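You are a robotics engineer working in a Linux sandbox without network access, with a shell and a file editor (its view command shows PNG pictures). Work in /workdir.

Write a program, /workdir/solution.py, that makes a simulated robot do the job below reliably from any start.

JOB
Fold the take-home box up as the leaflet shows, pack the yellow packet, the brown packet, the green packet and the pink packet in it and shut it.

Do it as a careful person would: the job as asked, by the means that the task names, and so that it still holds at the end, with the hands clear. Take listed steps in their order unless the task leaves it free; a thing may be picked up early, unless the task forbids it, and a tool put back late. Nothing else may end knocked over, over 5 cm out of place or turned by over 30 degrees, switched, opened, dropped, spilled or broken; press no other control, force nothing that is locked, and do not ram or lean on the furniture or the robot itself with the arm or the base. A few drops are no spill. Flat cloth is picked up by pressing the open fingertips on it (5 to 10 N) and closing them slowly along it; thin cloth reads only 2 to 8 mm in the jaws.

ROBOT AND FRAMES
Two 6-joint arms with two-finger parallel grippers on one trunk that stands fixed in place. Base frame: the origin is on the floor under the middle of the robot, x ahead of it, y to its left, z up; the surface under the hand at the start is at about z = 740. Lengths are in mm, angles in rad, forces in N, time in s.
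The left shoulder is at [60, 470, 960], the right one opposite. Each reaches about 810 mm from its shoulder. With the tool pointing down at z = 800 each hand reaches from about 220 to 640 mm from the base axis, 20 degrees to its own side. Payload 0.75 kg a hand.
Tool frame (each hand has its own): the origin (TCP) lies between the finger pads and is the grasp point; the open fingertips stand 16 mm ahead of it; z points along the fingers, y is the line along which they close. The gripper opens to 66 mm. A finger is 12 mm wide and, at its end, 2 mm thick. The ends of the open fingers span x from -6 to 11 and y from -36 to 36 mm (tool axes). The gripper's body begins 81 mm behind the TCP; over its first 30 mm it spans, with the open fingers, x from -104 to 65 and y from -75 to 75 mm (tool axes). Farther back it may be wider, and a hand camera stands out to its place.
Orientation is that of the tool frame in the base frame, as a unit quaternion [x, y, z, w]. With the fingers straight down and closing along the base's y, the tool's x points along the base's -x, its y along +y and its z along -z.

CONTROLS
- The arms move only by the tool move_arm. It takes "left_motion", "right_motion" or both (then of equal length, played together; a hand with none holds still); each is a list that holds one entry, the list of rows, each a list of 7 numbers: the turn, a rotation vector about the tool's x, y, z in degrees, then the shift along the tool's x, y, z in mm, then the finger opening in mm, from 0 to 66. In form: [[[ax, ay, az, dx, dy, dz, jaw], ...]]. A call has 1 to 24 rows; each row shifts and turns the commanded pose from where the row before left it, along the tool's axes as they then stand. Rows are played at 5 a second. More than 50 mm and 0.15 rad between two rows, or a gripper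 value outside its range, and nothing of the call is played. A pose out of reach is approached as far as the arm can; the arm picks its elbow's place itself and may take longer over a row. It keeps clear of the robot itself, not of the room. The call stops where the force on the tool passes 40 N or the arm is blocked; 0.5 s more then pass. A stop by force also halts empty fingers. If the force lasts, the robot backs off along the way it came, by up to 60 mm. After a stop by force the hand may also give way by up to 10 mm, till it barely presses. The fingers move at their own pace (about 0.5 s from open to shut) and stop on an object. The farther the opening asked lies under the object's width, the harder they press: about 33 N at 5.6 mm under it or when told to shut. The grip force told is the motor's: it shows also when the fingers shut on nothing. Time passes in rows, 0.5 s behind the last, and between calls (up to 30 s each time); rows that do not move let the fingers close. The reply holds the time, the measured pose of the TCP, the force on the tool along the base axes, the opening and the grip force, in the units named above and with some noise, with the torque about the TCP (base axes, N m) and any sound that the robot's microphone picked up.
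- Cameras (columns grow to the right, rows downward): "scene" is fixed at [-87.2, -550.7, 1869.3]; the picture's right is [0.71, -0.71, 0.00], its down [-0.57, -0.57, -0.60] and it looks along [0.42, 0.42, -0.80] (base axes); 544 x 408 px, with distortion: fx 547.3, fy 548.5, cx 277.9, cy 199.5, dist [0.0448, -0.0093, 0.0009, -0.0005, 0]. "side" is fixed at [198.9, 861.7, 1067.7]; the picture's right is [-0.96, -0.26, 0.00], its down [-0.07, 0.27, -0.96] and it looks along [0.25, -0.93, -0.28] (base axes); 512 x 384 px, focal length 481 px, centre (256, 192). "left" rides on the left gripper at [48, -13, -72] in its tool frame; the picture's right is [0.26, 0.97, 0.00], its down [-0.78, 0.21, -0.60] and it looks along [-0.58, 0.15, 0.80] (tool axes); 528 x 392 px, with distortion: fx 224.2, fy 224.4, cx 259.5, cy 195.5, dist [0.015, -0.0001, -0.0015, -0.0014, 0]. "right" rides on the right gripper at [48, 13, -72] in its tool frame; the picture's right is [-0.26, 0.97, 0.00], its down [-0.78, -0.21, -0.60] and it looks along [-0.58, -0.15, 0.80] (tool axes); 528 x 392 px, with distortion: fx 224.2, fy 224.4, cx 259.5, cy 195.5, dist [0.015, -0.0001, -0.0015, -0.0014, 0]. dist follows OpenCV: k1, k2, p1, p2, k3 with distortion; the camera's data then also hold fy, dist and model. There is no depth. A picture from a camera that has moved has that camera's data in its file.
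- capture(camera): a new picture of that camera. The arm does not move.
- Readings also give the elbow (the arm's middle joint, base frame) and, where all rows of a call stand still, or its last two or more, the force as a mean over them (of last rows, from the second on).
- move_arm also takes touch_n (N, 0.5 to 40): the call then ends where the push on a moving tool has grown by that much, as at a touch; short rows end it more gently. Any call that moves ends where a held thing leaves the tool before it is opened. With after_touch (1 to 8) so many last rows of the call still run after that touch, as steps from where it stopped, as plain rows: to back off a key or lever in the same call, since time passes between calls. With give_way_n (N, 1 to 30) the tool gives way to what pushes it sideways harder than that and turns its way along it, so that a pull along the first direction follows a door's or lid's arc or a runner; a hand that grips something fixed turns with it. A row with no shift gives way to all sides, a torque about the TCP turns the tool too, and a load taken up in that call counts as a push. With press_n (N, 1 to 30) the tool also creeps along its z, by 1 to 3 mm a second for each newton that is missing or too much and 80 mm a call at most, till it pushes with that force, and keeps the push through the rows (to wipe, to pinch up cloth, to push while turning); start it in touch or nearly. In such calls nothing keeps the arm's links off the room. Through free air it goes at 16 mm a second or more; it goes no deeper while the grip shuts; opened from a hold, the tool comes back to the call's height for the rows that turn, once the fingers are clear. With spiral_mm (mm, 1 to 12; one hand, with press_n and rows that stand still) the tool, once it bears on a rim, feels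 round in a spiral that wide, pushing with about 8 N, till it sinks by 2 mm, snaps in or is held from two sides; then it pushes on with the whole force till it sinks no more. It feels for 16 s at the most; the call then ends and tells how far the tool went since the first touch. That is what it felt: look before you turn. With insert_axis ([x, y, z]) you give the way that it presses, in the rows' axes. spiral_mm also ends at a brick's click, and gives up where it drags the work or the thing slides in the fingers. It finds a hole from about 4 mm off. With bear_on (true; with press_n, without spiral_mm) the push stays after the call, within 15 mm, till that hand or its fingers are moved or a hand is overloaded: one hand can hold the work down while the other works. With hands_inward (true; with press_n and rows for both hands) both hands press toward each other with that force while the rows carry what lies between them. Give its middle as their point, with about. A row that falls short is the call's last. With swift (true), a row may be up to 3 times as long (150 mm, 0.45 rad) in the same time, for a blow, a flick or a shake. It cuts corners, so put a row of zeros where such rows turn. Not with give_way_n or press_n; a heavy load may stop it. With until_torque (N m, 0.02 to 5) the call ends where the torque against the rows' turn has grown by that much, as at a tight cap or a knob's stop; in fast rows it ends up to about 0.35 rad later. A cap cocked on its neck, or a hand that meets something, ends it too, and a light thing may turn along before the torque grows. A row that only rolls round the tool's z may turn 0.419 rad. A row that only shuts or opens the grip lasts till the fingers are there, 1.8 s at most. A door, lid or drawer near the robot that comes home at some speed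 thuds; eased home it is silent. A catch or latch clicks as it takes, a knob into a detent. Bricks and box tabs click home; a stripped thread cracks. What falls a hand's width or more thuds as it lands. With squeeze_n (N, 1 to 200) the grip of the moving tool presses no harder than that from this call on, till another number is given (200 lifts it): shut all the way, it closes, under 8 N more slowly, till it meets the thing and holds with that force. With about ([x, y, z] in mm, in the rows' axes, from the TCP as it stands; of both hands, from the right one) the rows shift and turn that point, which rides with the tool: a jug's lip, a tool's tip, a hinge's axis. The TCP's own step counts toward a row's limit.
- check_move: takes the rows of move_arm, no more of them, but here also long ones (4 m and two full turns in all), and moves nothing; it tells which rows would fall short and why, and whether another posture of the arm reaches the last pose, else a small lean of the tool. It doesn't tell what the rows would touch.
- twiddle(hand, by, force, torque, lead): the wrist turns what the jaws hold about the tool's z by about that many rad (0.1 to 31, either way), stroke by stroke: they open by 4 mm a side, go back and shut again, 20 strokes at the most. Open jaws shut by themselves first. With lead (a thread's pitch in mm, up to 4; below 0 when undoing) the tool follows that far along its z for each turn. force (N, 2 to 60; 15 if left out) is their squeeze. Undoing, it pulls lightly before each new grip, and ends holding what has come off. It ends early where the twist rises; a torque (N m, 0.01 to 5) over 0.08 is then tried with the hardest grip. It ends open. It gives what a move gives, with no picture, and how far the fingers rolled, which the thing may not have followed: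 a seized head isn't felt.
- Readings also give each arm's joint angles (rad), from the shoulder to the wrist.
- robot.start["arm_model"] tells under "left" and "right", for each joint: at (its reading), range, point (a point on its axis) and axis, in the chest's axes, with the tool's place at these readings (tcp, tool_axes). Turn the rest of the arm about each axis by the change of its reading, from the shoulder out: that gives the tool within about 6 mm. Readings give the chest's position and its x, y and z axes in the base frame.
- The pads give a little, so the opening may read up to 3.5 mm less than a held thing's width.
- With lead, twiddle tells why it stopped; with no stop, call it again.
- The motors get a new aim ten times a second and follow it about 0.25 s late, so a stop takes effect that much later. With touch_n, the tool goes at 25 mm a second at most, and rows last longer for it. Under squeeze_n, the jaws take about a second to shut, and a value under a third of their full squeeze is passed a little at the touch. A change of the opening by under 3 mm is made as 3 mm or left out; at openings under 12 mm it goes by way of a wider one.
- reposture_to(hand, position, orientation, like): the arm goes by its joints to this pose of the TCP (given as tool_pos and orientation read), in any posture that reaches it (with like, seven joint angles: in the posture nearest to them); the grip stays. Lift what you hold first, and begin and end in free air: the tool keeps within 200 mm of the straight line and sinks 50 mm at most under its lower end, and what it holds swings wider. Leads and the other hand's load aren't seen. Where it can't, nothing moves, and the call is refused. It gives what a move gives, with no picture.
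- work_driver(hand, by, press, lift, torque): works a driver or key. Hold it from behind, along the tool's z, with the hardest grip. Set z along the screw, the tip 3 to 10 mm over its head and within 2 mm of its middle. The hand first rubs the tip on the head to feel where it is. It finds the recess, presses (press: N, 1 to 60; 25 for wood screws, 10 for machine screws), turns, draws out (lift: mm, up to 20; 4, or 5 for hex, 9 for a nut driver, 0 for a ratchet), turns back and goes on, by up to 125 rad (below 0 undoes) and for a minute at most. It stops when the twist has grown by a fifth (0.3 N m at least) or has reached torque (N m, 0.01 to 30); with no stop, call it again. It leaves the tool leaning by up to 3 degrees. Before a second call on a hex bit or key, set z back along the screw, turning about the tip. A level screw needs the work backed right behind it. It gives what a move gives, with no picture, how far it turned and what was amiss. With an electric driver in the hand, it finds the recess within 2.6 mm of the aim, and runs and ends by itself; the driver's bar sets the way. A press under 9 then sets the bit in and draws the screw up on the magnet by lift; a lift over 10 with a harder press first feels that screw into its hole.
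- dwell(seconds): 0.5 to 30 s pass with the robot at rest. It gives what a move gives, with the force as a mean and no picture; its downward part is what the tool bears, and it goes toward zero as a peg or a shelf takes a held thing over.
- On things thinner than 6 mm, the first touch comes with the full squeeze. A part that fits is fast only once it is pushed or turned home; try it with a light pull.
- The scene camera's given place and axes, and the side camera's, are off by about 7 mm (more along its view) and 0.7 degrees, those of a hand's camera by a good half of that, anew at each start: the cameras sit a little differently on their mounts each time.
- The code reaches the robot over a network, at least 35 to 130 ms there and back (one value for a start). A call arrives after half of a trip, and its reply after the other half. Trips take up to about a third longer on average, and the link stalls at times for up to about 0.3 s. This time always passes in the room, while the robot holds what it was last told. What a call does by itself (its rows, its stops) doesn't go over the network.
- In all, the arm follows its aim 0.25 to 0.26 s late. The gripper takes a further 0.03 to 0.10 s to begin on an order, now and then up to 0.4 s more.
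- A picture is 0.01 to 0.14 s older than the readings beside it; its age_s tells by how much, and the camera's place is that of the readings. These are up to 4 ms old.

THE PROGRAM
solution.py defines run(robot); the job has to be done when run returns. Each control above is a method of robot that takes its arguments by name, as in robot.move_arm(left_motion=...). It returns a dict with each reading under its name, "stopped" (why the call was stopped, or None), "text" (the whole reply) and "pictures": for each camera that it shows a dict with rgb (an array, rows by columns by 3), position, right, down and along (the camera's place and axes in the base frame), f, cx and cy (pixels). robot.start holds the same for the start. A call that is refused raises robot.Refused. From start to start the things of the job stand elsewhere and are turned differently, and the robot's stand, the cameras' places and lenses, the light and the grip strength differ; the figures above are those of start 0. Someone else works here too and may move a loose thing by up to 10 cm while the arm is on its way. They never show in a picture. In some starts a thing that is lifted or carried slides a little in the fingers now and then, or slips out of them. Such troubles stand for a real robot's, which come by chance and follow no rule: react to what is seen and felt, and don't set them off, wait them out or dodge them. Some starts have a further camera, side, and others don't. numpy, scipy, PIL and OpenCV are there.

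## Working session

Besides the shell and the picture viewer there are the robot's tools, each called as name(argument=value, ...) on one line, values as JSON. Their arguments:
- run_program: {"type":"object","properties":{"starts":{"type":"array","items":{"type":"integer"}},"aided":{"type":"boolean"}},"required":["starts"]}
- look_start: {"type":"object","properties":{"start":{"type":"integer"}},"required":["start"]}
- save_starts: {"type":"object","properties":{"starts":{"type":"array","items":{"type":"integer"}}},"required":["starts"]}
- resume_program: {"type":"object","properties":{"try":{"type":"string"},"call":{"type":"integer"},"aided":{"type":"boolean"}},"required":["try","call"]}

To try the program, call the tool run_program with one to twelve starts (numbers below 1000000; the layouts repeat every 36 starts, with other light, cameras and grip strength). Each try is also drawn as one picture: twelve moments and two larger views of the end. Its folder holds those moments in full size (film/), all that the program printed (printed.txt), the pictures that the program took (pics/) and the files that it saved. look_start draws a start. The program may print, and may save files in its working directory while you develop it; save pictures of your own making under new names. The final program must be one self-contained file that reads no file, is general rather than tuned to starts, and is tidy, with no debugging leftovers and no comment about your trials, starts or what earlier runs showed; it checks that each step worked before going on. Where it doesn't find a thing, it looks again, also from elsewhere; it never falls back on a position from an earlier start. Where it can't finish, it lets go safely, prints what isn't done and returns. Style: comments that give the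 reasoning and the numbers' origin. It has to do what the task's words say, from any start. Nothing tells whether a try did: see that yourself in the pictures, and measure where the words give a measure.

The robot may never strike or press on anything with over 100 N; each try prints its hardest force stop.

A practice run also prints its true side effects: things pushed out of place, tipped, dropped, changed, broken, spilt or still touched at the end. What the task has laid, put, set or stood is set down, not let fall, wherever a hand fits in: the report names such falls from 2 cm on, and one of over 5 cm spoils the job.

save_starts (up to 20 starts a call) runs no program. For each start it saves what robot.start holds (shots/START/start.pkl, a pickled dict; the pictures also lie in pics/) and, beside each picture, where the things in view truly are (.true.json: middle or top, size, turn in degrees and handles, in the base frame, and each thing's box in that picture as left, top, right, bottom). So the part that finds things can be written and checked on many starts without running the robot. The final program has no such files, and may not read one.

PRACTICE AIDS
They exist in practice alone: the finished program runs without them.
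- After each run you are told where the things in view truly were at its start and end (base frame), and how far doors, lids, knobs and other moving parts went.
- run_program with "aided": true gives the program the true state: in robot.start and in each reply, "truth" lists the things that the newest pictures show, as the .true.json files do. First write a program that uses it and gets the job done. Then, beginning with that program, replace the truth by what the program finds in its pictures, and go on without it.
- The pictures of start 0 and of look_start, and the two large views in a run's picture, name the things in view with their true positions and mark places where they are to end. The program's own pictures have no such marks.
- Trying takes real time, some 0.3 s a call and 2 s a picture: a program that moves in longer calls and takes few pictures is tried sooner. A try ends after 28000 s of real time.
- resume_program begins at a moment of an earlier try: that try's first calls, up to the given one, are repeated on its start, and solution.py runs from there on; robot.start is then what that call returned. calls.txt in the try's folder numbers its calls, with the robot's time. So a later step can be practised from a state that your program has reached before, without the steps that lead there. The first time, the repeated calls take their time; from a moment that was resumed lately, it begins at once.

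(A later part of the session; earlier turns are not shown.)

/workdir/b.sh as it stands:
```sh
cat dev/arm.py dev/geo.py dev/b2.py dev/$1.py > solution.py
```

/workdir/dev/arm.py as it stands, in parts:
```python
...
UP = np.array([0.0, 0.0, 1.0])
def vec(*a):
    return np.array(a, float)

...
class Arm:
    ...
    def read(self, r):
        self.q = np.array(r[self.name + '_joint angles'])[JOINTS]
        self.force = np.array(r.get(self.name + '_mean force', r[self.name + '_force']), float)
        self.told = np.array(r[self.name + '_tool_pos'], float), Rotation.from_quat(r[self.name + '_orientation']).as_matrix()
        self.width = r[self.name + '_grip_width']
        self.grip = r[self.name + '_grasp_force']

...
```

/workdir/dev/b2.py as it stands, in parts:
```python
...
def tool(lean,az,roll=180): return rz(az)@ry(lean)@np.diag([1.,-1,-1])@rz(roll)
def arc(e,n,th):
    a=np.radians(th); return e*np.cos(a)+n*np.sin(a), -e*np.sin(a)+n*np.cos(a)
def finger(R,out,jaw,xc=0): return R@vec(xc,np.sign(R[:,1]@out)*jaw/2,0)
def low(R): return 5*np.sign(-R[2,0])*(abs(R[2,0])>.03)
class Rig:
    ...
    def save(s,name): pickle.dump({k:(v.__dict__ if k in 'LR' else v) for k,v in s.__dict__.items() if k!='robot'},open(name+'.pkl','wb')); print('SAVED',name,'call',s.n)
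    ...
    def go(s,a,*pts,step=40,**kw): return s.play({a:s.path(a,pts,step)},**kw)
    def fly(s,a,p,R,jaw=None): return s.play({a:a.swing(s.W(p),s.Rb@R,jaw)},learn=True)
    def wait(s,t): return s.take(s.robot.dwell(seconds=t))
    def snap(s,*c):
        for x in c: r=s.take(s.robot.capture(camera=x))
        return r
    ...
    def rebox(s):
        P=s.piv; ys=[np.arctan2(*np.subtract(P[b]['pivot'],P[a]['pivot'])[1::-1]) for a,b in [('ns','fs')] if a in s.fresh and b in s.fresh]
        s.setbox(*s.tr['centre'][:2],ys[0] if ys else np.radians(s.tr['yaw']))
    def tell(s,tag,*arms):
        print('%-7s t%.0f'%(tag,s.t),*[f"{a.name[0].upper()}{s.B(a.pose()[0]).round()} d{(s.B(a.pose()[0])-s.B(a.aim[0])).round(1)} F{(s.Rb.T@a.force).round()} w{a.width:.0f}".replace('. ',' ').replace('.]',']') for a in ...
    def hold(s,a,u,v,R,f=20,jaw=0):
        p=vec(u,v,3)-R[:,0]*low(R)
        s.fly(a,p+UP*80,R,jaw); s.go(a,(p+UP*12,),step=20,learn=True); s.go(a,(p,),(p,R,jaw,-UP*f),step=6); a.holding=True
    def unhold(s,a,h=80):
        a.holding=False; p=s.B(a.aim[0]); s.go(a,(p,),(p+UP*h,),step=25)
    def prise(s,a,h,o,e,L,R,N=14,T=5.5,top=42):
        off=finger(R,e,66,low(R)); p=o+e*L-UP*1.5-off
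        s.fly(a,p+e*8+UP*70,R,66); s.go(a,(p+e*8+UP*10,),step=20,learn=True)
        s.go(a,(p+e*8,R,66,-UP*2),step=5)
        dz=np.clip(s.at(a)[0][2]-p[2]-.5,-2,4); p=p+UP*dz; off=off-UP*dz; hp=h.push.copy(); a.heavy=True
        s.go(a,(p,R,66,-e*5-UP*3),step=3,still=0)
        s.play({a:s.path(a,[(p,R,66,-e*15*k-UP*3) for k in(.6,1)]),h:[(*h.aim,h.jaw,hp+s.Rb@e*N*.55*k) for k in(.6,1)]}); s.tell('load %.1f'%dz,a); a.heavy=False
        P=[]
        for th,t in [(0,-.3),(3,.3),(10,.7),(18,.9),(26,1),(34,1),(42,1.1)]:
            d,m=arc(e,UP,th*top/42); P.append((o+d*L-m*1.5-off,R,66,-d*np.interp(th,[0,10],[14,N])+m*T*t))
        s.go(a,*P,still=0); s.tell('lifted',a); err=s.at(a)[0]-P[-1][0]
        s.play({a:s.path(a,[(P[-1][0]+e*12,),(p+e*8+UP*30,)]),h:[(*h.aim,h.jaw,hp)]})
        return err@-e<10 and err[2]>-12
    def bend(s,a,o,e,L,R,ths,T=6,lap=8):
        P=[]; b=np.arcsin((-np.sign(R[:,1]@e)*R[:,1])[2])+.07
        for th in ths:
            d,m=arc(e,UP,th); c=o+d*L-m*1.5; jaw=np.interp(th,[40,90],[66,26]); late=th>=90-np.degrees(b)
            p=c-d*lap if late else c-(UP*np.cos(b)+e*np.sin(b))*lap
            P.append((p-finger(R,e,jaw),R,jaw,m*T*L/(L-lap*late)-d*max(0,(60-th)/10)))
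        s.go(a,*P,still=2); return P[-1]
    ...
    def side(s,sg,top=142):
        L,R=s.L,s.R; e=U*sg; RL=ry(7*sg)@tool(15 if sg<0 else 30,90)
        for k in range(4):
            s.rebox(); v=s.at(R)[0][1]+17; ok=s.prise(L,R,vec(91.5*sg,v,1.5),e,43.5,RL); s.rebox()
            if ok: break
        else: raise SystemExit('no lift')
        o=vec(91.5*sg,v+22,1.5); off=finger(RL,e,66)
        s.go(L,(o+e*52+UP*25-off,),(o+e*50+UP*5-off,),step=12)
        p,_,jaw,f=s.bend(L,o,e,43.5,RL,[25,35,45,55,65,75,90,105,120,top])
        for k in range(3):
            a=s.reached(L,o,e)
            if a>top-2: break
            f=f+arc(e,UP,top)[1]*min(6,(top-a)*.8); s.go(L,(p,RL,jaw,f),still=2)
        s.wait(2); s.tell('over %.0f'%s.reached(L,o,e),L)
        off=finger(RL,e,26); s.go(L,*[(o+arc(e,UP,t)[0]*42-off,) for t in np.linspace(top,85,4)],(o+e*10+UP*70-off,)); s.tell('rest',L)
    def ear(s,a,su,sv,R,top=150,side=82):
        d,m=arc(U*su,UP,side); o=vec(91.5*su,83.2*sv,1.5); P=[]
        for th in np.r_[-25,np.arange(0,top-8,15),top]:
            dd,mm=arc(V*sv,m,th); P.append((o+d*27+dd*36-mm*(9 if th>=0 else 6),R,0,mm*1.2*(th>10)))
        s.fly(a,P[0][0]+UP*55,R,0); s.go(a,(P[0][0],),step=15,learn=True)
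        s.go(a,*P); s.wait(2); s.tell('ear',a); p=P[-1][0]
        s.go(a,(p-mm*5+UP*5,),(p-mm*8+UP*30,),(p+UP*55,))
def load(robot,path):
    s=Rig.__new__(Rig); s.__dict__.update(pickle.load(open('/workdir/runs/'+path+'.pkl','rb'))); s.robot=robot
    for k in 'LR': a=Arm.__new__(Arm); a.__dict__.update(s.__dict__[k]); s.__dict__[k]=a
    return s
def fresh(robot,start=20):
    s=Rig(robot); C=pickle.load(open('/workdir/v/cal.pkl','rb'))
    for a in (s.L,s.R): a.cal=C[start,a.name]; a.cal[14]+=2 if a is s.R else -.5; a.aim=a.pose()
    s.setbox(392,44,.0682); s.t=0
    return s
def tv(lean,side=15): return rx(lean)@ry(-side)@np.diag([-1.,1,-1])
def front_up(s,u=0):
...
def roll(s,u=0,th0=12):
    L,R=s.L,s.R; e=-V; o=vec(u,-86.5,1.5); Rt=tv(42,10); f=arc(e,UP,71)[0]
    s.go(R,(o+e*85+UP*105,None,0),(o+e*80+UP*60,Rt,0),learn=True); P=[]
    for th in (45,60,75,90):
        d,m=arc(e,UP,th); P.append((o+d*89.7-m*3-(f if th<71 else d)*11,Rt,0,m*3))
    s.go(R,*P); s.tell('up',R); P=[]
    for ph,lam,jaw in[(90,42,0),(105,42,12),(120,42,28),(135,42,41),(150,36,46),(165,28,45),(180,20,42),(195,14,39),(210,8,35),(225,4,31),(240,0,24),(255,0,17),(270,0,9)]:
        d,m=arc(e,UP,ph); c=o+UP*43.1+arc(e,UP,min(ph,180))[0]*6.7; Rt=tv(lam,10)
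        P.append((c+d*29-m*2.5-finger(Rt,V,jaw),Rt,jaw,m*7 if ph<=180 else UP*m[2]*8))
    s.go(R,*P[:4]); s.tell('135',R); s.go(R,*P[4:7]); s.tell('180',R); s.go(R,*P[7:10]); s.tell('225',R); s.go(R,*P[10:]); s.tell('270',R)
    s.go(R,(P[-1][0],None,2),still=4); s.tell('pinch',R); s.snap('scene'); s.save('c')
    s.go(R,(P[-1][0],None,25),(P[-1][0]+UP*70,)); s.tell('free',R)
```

```bash
cd /workdir
python3 - <<'EOF'
s=open('dev/b2.py').read()
s=s.replace("[(0,-.3),(3,.3),(10,.7),(18,.9),(26,1),(34,1),(42,1.1)]","[(0,-.3),(.5,0),(1,0),(2,.2),(3,.3),(4.5,.4),(6,.5),(8,.6),(10,.7),(14,.8),(18,.9),(22,1),(26,1),(30,1),(34,1),(38,1),(42,1.1)]")
s=s.replace("np.interp(th,[0,10],[14,N])","np.interp(th,[8,18],[14,N])").replace("[40,90],[66,26]","[40,90],[66,16]").replace("RL,26","RL,16").replace("finger(RL,e,26)","finger(RL,e,16)")
s=s.replace("top=142","top=158").replace("105,120,top]","105,120,135,top-8,top]").replace("for k in range(3):\n            a=s.reached","for k in range(6):\n            a=s.reached").replace("min(6,(top-a)*.8)","min(5,(top-a)*.6)")
s=s.replace("def load(robot","""    def upright(s,a,sg,v,R):
        e=U*sg; off=finger(R,e,30); p=vec(91.5*sg,v,30)-off
        s.fly(a,p+e*25+UP*50,R,30); s.go(a,(p+e*22,),step=20,learn=True); s.go(a,(p+e*8,),(p-e*1,R,30,-e*4),step=5,still=3); s.tell('upright',a)
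        s.go(a,(p+e*8,),(p+e*8+UP*50,),step=25)
def load(robot""")
open('dev/b2.py','w').write(s)
EOF
cat > dev/e6.py <<'EOF'
def run(robot):
    s=fresh(robot); L,R=s.L,s.R
    s.snap('scene')
    s.fly(L,vec(0,140,160),tool(15,100))
    s.hold(R,5,-5,tool(35,-85),f=20)
    s.side(1); s.side(-1); s.snap('scene'); s.rebox(); s.save('a')
    s.ear(L,1,1,tool(15,120),side=86); s.ear(L,-1,1,tool(10,100),side=86)
    s.fly(L,vec(0,70,100),tool(30,100)); s.unhold(R,90); s.rebox()
    s.fly(R,vec(0,-120,100),tool(15,-110)); s.hold(L,0,38,tool(33,95),f=19); s.snap('scene'); s.rebox()
    s.ear(R,1,-1,tool(25,-120),side=86); s.upright(R,1,-55,tool(25,-90)); s.ear(R,-1,-1,tool(10,-110),side=86); s.upright(R,-1,-55,tool(10,-90))
    s.snap('scene'); s.tell('end'); s.rebox(); s.save('b')
    s.fly(R,vec(0,-150,100),tv(8),66); front_up(s); s.save('b2'); roll(s); s.snap('scene','right','left'); s.save('d')
EOF
sh b.sh e6
```

```text
(no output)
```

run_program(starts=[20], aided=true)

```text
start 20: the program crashed; ended at 124 s after 62 calls; force stops 1, the hardest at 40 N; side effects: take home box is still touched; take home box left front ear is still touched; picture: runs/028_start20/film.png
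truly, at the start (base frame, mm): take-home box middle [392.0, 44.0, 741.0], turned 4.0 degrees; packet middle [287.0, -279.0, 752.0], turned 111.0 degrees; take-home box inside top [392.0, 46.0, 743.0], turned 4.0 degrees; packet middle [634.0, -286.0, 752.0], turned 125.0 degrees; packet middle [405.0, -251.0, 752.0], turned 139.0 degrees; packet middle [524.0, -243.0, 752.0], turned -102.0 degrees; take-home box left side middle [279.0, 36.0, 741.0], turned to 0.0 degrees (shut 90.0, open 0.0); take-home box back wall middle [385.0, 152.0, 741.0], turned to -0.0 degrees (shut 90.0, open 0.0); take-home box left back ear middle [272.0, 144.0, 741.0], turned to 0.0 degrees (shut 90.0, open 0.0); take-home box inner wall middle [403.0, -113.0, 741.0], turned to 0.0 degrees (shut 90.0, open 0.0); take-home box front wall middle [400.0, -64.0, 741.0], turned to -0.0 degrees (shut 90.0, open 0.0); take-home box left front ear middle [287.0, -74.0, 741.0], turned to -0.0 degrees (shut 90.0, open 0.0); take-home box right side middle [505.0, 52.0, 741.0], turned to 0.0 degrees (shut 90.0, open 0.0); take-home box wall top middle [401.0, -89.0, 741.0], turned to -0.0 degrees (shut 90.0, open 0.0); take-home box right back ear middle [498.0, 159.0, 741.0], turned to 0.0 degrees (shut 90.0, open 0.0); take-home box lid middle [378.0, 255.0, 741.0], turned to 0.0 degrees (shut 90.0, open 0.0)
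truly, at the end (base frame, mm): take-home box middle [400.0, 44.0, 741.0], turned 3.0 degrees; packet middle [287.0, -279.0, 752.0], turned 111.0 degrees; take-home box inside top [400.0, 45.0, 743.0], turned 3.0 degrees; packet middle [634.0, -286.0, 752.0], turned 125.0 degrees; packet middle [405.0, -251.0, 752.0], turned 139.0 degrees; packet middle [524.0, -243.0, 752.0], turned -102.0 degrees; take-home box left front ear middle [299.0, -69.0, 760.0], turned to -20.9 degrees (shut 90.0, open 0.0); take-home box back wall middle [395.0, 152.0, 742.0], turned to 0.2 degrees (shut 90.0, open 0.0); take-home box left back ear middle [323.0, 127.0, 768.0], turned to 82.9 degrees (shut 90.0, open 0.0); take-home box right side middle [490.0, 48.0, 763.0], turned to 92.8 degrees (shut 90.0, open 0.0); take-home box left side middle [303.0, 39.0, 763.0], turned to 76.2 degrees (shut 90.0, open 0.0); take-home box right back ear middle [488.0, 155.0, 763.0], turned to -7.5 degrees (shut 90.0, open 0.0); take-home box wall top middle [406.0, -89.0, 742.0], turned to -0.0 degrees (shut 90.0, open 0.0); take-home box front wall middle [404.0, -64.0, 742.0], turned to 1.0 degrees (shut 90.0, open 0.0); take-home box inner wall middle [407.0, -114.0, 743.0], turned to -0.0 degrees (shut 90.0, open 0.0); take-home box lid middle [390.0, 255.0, 742.0], turned to -0.2 degrees (shut 90.0, open 0.0)
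truly, parts that move: take-home box left side turns from 90 (shut) to 0 (open) degrees: 0 at the start, 0 to 157.1 on the way, 76.2 at the end; take-home box back wall turns from 90 (shut) to 0 (open) degrees: -0 at the start, -0 to 0.7 on the way, 0.2 at the end; take-home box left back ear turns from 90 (shut) to 0 (open) degrees: 0 at the start, -66.3 to 148 on the way, 82.9 at the end; take-home box inner wall turns from 90 (shut) to 0 (open) degrees: 0 at the start, 0 to 0 on the way, -0 at the end; take-home box front wall turns from 90 (shut) to 0 (open) degrees: -0 at the start, -0 to 1.2 on the way, 1 at the end; take-home box left front ear turns from 90 (shut) to 0 (open) degrees: -0 at the start, -66.3 to -0 on the way, -20.9 at the end; take-home box right side turns from 90 (shut) to 0 (open) degrees: 0 at the start, 0 to 160.4 on the way, 92.8 at the end; take-home box wall top turns from 90 (shut) to 0 (open) degrees: -0 at the start, -0 to -0 on the way, -0 at the end
load 0.7 t18 L[101  12   8] d[-1.3  1.6  0.3] F[17 -0  6] w66 box 392 44 741 4/0 
lifted  t23 L[88 12 39] d[-4.3  1.6  2.6] F[17 -0  3] w66 box 392 44 741 4/0 fs=47
over 158 t36 L[49 37 18] d[-2.2  0.6  0.7] F[14 -5 18] w18 box 391 44 741 4/0 fs=160 ffe=-78 fbe=-73
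rest    t38 L[93 36 73] d[-0.8 -0.6  0 ] F[-0  1 -3] w16 box 391 44 741 4/0 fs=93 ffe=-41 fbe=-39
  GAP (8.9, 'f-', 'cam', 5)
load -0.9 t46 L[-101   11    5] d[1.1 0.6 0.2] F[-20   7   9] w66 box 391 44 741 4/0 fs=93 ffe=-41 fbe=-39
lifted  t51 L[-91  11  33] d[ 0.7  1.1 -0.5] F[-15   0   1] w66 box 392 44 741 4/0 ns=41 fs=93 ffe=-41 fbe=-39
over 160 t62 L[-48  37  17] d[ 3.1  0.5 -0.3] F[-3  1 13] w16 box 398 42 741 3/0 ns=157 fs=92 nfe=-66 ffe=-41 nbe=-66 fbe=-39
rest    t65 L[-92  36  74] d[ 1.9 -0.9  1.6] F[ 2 -4 -2] w16 box 398 42 741 3/0 ns=89 fs=92 nfe=-32 ffe=-41 nbe=-32 fbe=-39
SAVED a call 33
ear     t74 L[72 61 27] d[ 4.7  4.9 -3.5] F[-1  4  3] w0 box 398 41 741 2/0 ns=89 fs=136 nfe=-32 ffe=-41 fbe=-5 fw=1
ear     t86 L[-68  56  30] d[-0.8 -0.3 -0.1] F[-2  4  2] w0 box 398 41 741 2/0 ns=92 fs=93 nfe=-32 ffe=-41 nbe=148 fbe=-8 fw=1
ear     t108 R[ 66 -61  22] d[-1.9 -4.5 -8.5] F[-5 -5  1] w0 box 398 42 741 2/0 ns=86 fs=80 ffe=-30 nbe=83 fbe=-8 fw=1
upright t116 R[ 71 -55  28] d[-4.2  0.1 -2 ] F[10  5 -2] w30 box 398 42 741 2/0 ns=86 fs=107 ffe=-32 nbe=83 fbe=-8 fw=1
  !! ['stopped in row 3 (right hand): the force on the tool passed its limit at 40 N (the readings are from after the stop); the commanded pose is now the me']
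STOP    t124 L[ 1 36  6] d[0.4 1.9 0.7] F[-1  4  7] w0 R[-113 -113   38] d[0 0 0] F[-0 -4  7] w0 box 400 44 741 3/0 ns=76 fs=93 nfe=-21 nbe=83 fbe=-8 fw=1
stopped
```

```bash
cd /workdir
python3 - <<'EOF'
s=open('dev/b2.py').read()
i=s.index("    def ear(s,a"); j=s.index("    def upright(")
s=s[:i]+'''    def ear(s,a,su,sv,R,top=146,side=84):
        e=U*su; d,m=arc(e,UP,side); o=vec(91.5*su,83.2*sv,1.5); P=[]
        for th in np.r_[-50,-30,-10,np.arange(10,top-8,15),top]:
            dd,mm=arc(V*sv,m,th); z=np.interp(th,[60,110],[15,27]); jaw=np.interp(th,[100,130],[42,0]); p=o+d*z+dd*np.interp(th,[60,110],[38,32])
            P.append((p-finger(R,e,jaw)-mm*(1.5+bulge(R,e,mm,41-z)),R,jaw,mm*1.0*(th>-20)))
        s.fly(a,P[0][0]+UP*60,R,42); s.go(a,(P[0][0],),step=15,learn=True)
        s.go(a,*P); s.wait(1.5); s.tell('ear',a); p=P[-1][0]
        s.go(a,(p-mm*5+UP*5,),(p-mm*8+UP*30,),(p+UP*55,))
'''+s[j:]
s=s.replace("def low(R)","""def bulge(R,out,n,h):
    sg=np.sign(R[:,1]@out)
    return max((R@vec(x,y*sg,-k))@n for k in(0,h) for x in(-5-.4*k,5+.25*k) for y in(.07*k,1.5+.42*k))
def low(R)""")
s=s.replace("top=158","top=149").replace("(p-e*1,R,30,-e*4)","(p-e*0,R,30,-e*.5)")
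open('dev/b2.py','w').write(s)
s=open('dev/b2.py').read()
s=s.replace("m*7 if ph<=180 else UP*m[2]*8","vec(0,np.interp(ph,[90,120,150,180],[3,3.5,2,0]),m[2]*8)").replace("c=o+UP*43.1+","c=o+UP*43.1-V*1.5+")
open('dev/b2.py','w').write(s)
EOF
sed -i 's/,side=86//g' dev/e6.py; sh b.sh e6
```

```text
(no output)
```

run_program(starts=[20], aided=true)

```text
start 20: the program crashed; ended at 61 s after 33 calls; force stops 0; side effects: take home box is still touched; picture: runs/029_start20/film.png
truly, at the start (base frame, mm): take-home box middle [392.0, 44.0, 741.0], turned 4.0 degrees; packet middle [287.0, -279.0, 752.0], turned 111.0 degrees; take-home box inside top [392.0, 46.0, 743.0], turned 4.0 degrees; packet middle [634.0, -286.0, 752.0], turned 125.0 degrees; packet middle [405.0, -251.0, 752.0], turned 139.0 degrees; packet middle [524.0, -243.0, 752.0], turned -102.0 degrees; take-home box left side middle [279.0, 36.0, 741.0], turned to 0.0 degrees (shut 90.0, open 0.0); take-home box back wall middle [385.0, 152.0, 741.0], turned to -0.0 degrees (shut 90.0, open 0.0); take-home box left back ear middle [272.0, 144.0, 741.0], turned to 0.0 degrees (shut 90.0, open 0.0); take-home box inner wall middle [403.0, -113.0, 741.0], turned to 0.0 degrees (shut 90.0, open 0.0); take-home box front wall middle [400.0, -64.0, 741.0], turned to -0.0 degrees (shut 90.0, open 0.0); take-home box left front ear middle [287.0, -74.0, 741.0], turned to -0.0 degrees (shut 90.0, open 0.0); take-home box right side middle [505.0, 52.0, 741.0], turned to 0.0 degrees (shut 90.0, open 0.0); take-home box wall top middle [401.0, -89.0, 741.0], turned to -0.0 degrees (shut 90.0, open 0.0); take-home box right back ear middle [498.0, 159.0, 741.0], turned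 to 0.0 degrees (shut 90.0, open 0.0); take-home box lid middle [378.0, 255.0, 741.0], turned to 0.0 degrees (shut 90.0, open 0.0)
truly, at the end (base frame, mm): take-home box middle [392.0, 43.0, 741.0], turned 4.0 degrees; packet middle [287.0, -279.0, 752.0], turned 111.0 degrees; take-home box inside top [392.0, 45.0, 743.0], turned 4.0 degrees; packet middle [634.0, -286.0, 752.0], turned 125.0 degrees; packet middle [405.0, -251.0, 752.0], turned 139.0 degrees; packet middle [524.0, -243.0, 752.0], turned -102.0 degrees; take-home box right side middle [501.0, 50.0, 755.0], turned to 37.0 degrees (shut 90.0, open 0.0); take-home box right back ear middle [493.0, 158.0, 754.0], turned to 0.0 degrees (shut 90.0, open 0.0); take-home box front wall middle [400.0, -65.0, 741.0], turned to 0.0 degrees (shut 90.0, open 0.0); take-home box left side middle [279.0, 35.0, 742.0], turned to 0.1 degrees (shut 90.0, open 0.0); take-home box wall top middle [401.0, -90.0, 742.0], turned to -0.0 degrees (shut 90.0, open 0.0); take-home box back wall middle [385.0, 151.0, 741.0], turned to 0.1 degrees (shut 90.0, open 0.0); take-home box right front ear middle [508.0, -60.0, 754.0], turned to -0.0 degrees (shut 90.0, open 0.0); take-home box inner wall middle [403.0, -114.0, 742.0], turned to -0.0 degrees (shut 90.0, open 0.0); take-home box left front ear middle [287.0, -75.0, 742.0], turned to 0.0 degrees (shut 90.0, open 0.0); take-home box left back ear middle [272.0, 143.0, 742.0], turned to 0.1 degrees (shut 90.0, open 0.0)
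truly, parts that move: take-home box left side turns from 90 (shut) to 0 (open) degrees: 0 at the start, 0 to 0.1 on the way, 0.1 at the end; take-home box back wall turns from 90 (shut) to 0 (open) degrees: -0 at the start, -0 to 0.1 on the way, 0.1 at the end; take-home box left back ear turns from 90 (shut) to 0 (open) degrees: 0 at the start, 0 to 0.1 on the way, 0.1 at the end; take-home box inner wall turns from 90 (shut) to 0 (open) degrees: 0 at the start, 0 to 0 on the way, -0 at the end; take-home box front wall turns from 90 (shut) to 0 (open) degrees: -0 at the start, -0 to -0 on the way, 0 at the end; take-home box left front ear turns from 90 (shut) to 0 (open) degrees: -0 at the start, -0 to -0 on the way, 0 at the end; take-home box right side turns from 90 (shut) to 0 (open) degrees: 0 at the start, 0 to 74.3 on the way, 37 at the end; take-home box wall top turns from 90 (shut) to 0 (open) degrees: -0 at the start, -0 to -0 on the way, -0 at the end
load 1.2 t19 L[101  12   7] d[-1.9  0.7 -0.2] F[16  2  9] w66 box 392 44 741 4/0 
lifted  t23 L[67 -1 36] d[-25.5 -12.1  -1.6] F[ 3 -3 -0] w66 box 392 43 741 4/0 fs=16
load 1.1 t31 L[99 10  8] d[-4  -0.9  0.4] F[16  3 10] w66 box 392 43 741 4/0 fs=16
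lifted  t35 L[74  7 29] d[-18.4  -4.4  -8.1] F[ 9 -1 -1] w66 box 392 43 741 4/0 fs=65
load 0.9 t43 L[95 10  8] d[-7.6 -1.5  0.9] F[13  3 11] w66 box 392 43 741 4/0 fs=30
lifted  t48 L[65  5 21] d[-27.8  -6.1 -15.6] F[12 -7 -5] w66 box 392 43 741 4/0 fs=74
load 1.0 t55 L[96 10  8] d[-6.3 -1.3  0.1] F[14  3 12] w66 box 392 43 741 4/0 fs=35
lifted  t60 L[64  4 20] d[-28   -7.4 -17.2] F[12 -8 -7] w66 box 392 43 741 4/0 fs=74
no lift
```

```bash
cd /workdir; ls; ls dev runs
```

```text
b.sh
dev
mont.py
pics
runs
shots
solution.py
start0
t1.py
t2.py
t3.py
t4.py
t5.py
t6.py
truthutil.py
v
dev:
arm.py
b2.py
base.py
e1.py
e2.py
e3.py
e4.py
e5.py
e6.py
e7.py
e8.py
e9.py
geo.py
kin.py
mkcal.py
vis0.py

runs:
003_start0
004_start18
004_start20
004_start3
005_start0
006_start20
007_start20
008_start20
009_start20
010_start20
011_start20
012_start20
013_start20
014_start20
015_start20
016_start20
017_start20
018_start20
019_start20
020_start20
021_start20
022_start20
023_start20
024_start20
025_start20
026_start20
027_start20
028_start20
029_start20
```

```bash
cd /workdir; cat dev/arm.py
```

```text
import numpy as np
from scipy.spatial.transform import Rotation

TABLE = 740.0
TIP = np.array([3.5, 0.0, 16.0])
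JOINTS = [0, 1, 3, 4, 5, 6]
STIFF = np.array([145.0, 300, 296, 54, 90, 10])
UP = np.array([0.0, 0.0, 1.0])

def vec(*a):
    return np.array(a, float)

def unit(v):
    v = np.asarray(v, float)
    return v / (np.linalg.norm(v) + 1e-12)

def rot(v):
    v = np.asarray(v, float)
    a = np.sqrt(v @ v)
    if a < 1e-12:
        return np.eye(3)
    x, y, z = v / a
    k = np.array([[0, -z, y], [z, 0, -x], [-y, x, 0]])
    return np.eye(3) + np.sin(a) * k + (1 - np.cos(a)) * k @ k

def rx(d): return rot([np.radians(d), 0, 0])
def ry(d): return rot([0, np.radians(d), 0])
def rz(d): return rot([0, 0, np.radians(d)])

def logrot(R):
    return Rotation.from_matrix(R).as_rotvec()

def axes(z, y):
    z = unit(z)
    y = unit(np.asarray(y, float) - z * (z @ y))
    return np.array([np.cross(y, z), y, z]).T

class Arm:
    holding = heavy = False
    def __init__(self, name, start):
        m = start['arm_model'][name]
        chest = vec(0, 0, 960)
        self.name = name
        self.q0 = np.array(m['at'])[JOINTS]
        self.axis = np.array([unit(m['axis'][j]) for j in JOINTS])
        self.point = np.array(m['point'])[JOINTS] + chest
        self.range = np.array(m['range'])[JOINTS]
        self.p0 = np.array(m['tcp']) + chest
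        self.R0 = Rotation.from_matrix(np.array(m['tool_axes']).T).as_matrix()
        self.cal = np.zeros(18)
        self.bias = np.zeros(6)
        self.read(start)
        self.cmd = (np.array(start[name + '_tool_pos'], float), Rotation.from_quat(start[name + '_orientation']).as_matrix())
        self.qc = self.q.copy()
        self.aim = self.pose()
        self.jaw = 66.0
        self.dir = np.zeros(6)
        self.push = np.zeros(3)

    def read(self, r):
        self.q = np.array(r[self.name + '_joint angles'])[JOINTS]
        self.force = np.array(r.get(self.name + '_mean force', r[self.name + '_force']), float)
        self.told = np.array(r[self.name + '_tool_pos'], float), Rotation.from_quat(r[self.name + '_orientation']).as_matrix()
        self.width = r[self.name + '_grip_width']
        self.grip = r[self.name + '_grasp_force']

    def chain(self, q):
        R, t, A, P = np.eye(3), np.zeros(3), [], []
        for j in range(6):
            A.append(R @ self.axis[j])
            P.append(R @ self.point[j] + t)
            Rj = rot(self.axis[j] * (q[j] - self.q0[j]))
            t = t + R @ (self.point[j] - Rj @ self.point[j])
            R = R @ Rj
        return R @ self.p0 + t, R @ self.R0, np.array(A), np.array(P)

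    def pose(self, q=None, cal=None):
        q = self.q if q is None else q
        cal = self.cal if cal is None else cal
        p, R = self.chain(q + cal[:6])[:2]
        Rb = rot(cal[15:18])
        return Rb @ (p + R @ TIP - self.point[0]) + self.point[0] + cal[12:15], Rb @ R

    def solve(self, tip, R, q, n=30):
        Rb = rot(self.cal[15:18])
        R = Rb.T @ R
        p = Rb.T @ (tip - self.point[0] - self.cal[12:15]) + self.point[0] - R @ TIP
        q = np.array(q, float)
        for _ in range(n):
            p1, R1, A, P = self.chain(q + self.cal[:6])
            e = np.r_[p - p1, 200 * logrot(R @ R1.T)]
            if e @ e < 1e-3:
                break
            J = np.vstack([np.cross(A, p1 - P).T, 200 * A.T])
            d = np.linalg.solve(J.T @ J + np.eye(6) * (4 + 0.05 * (e @ e)), J.T @ e)
            q = np.clip(q + d, self.range[:, 0] + .04, self.range[:, 1] - .04)
        return q, np.sqrt(e @ e)

    def posture(self, tip, R):
        best = None
        turn = np.arctan2(*(tip - self.point[0])[1::-1])
        for roll in (self.q[5], -1.8, 0, 1.8):
            q, err = self.solve(tip, R, vec(self.q0[0] + self.axis[0, 2] * (turn - np.arctan2(*(self.p0 - self.point[0])[1::-1])), .7, 1.3, 0, .9, roll), 40)
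            cost = err + abs(q[3]) + 3 * (q[4] < 0) + .1 * abs(q[5] - self.q[5])
            if best is None or cost < best[0]:
                best = cost, q, err
            if err < 1 and q[4] > 0 and abs(q[3]) < 1.6:
                break
        return best[1:]

    def swing(self, tip, R, jaw=None, step=45.0):
        p0, R0 = self.aim
        jaw = self.jaw if jaw is None else jaw
        qa, qb = self.solve(p0, R0, self.q)[0], self.posture(tip, R)[0]
        n = int(max(1, np.ceil(max(np.linalg.norm(tip - p0) / step, np.linalg.norm(qb - qa) / .14))))
        return [(p0 + (tip - p0) * k / n, self.pose(qa + (qb - qa) * k / n)[1] if k < n else R, self.jaw + (jaw - self.jaw) * k / n, np.zeros(3)) for k in range(1, n + 1)]

    def band(self, q):
        p, _, _, P = self.chain(q)
        r = lambda x: np.linalg.norm((x - P[0])[:2])
        g = (0.8 * r(P[2]) + r(P[4]) + 0.4 * r(p)) / 1000
        return vec(0, 14.7 - 27.5 * g, -4, 0, 3.4, 0) * 1e-3 + self.bias, vec(2.9, 7.8 + 14.5 * g, 6.4, 4.7, 3.5, 3.5) * 1e-3

    def give(self, q, push):
        p, R, A, P = self.chain(q)
        return np.cross(A, p + R @ TIP - P) @ push / 1000 / STIFF

    def line(self, tip, R=None, jaw=None, step=40.0, turn=0.11, push=(0, 0, 0), start=None):
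        p0, R0, j0, f0 = (*self.aim, self.jaw, self.push) if start is None else start
        R = R0 if R is None else R
        jaw = j0 if jaw is None else jaw
        push = np.asarray(push, float)
        w = logrot(R0.T @ R)
        n = int(max(1, np.ceil(max(np.linalg.norm(tip - p0) / step, np.linalg.norm(w) / turn))))
        return [(p0 + (tip - p0) * k / n, R0 @ rot(w * k / n), j0 + (jaw - j0) * k / n, f0 + (push - f0) * k / n) for k in range(1, n + 1)]

    def rows(self, path):
        """One list of rows for each pose of the path."""
        out, q, worst = [], self.q.copy(), 0
        last = q + self.give(q, self.push)
        for tip, R, jaw, push in path:
            q, err = self.solve(tip, R, q)
            qd = q + self.give(q, push)
            worst = max(worst, err)
            mid, half = self.band(qd)
            d = qd - last
            if not self.holding:
                self.dir = np.where(abs(d) > 1e-5, np.clip(d / 0.001, -1, 1), self.dir)
            if self.heavy:
                self.dir[1] = 1
            self.qc = qd + mid + half * self.dir
            last = qd
            p0, R0 = self.cmd
            self.cmd = p1, R1 = self.chain(self.qc)[:2]
            w = logrot(R0.T @ R1)
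            n = int(max(1, np.ceil(max(np.linalg.norm(p1 - p0) / 49, np.linalg.norm(w) / .147))))
            out.append([[float(x) for x in (*np.degrees(w / n), *((R0 @ rot(w * k / n)).T @ (p1 - p0) / n), np.clip(jaw, 0, 66))] for k in range(n)])
            self.aim, self.jaw, self.push = (tip, R), jaw, np.asarray(push, float)
        self.qd = q
        if worst > 3:
            print('  REACH', self.name, np.round(tip), round(worst, 1))
        return out

    def learn(self):
        err = np.clip(self.qd - self.q, -.03, .03)
        self.bias += err * (abs(self.dir) > .99) * 0.8

    def resync(self):
        self.qc = self.q.copy()
        self.cmd = self.told
        self.aim, self.push, self.dir, self.qd = self.pose(), np.zeros(3), np.zeros(6), self.q.copy()
        self.holding = False
```

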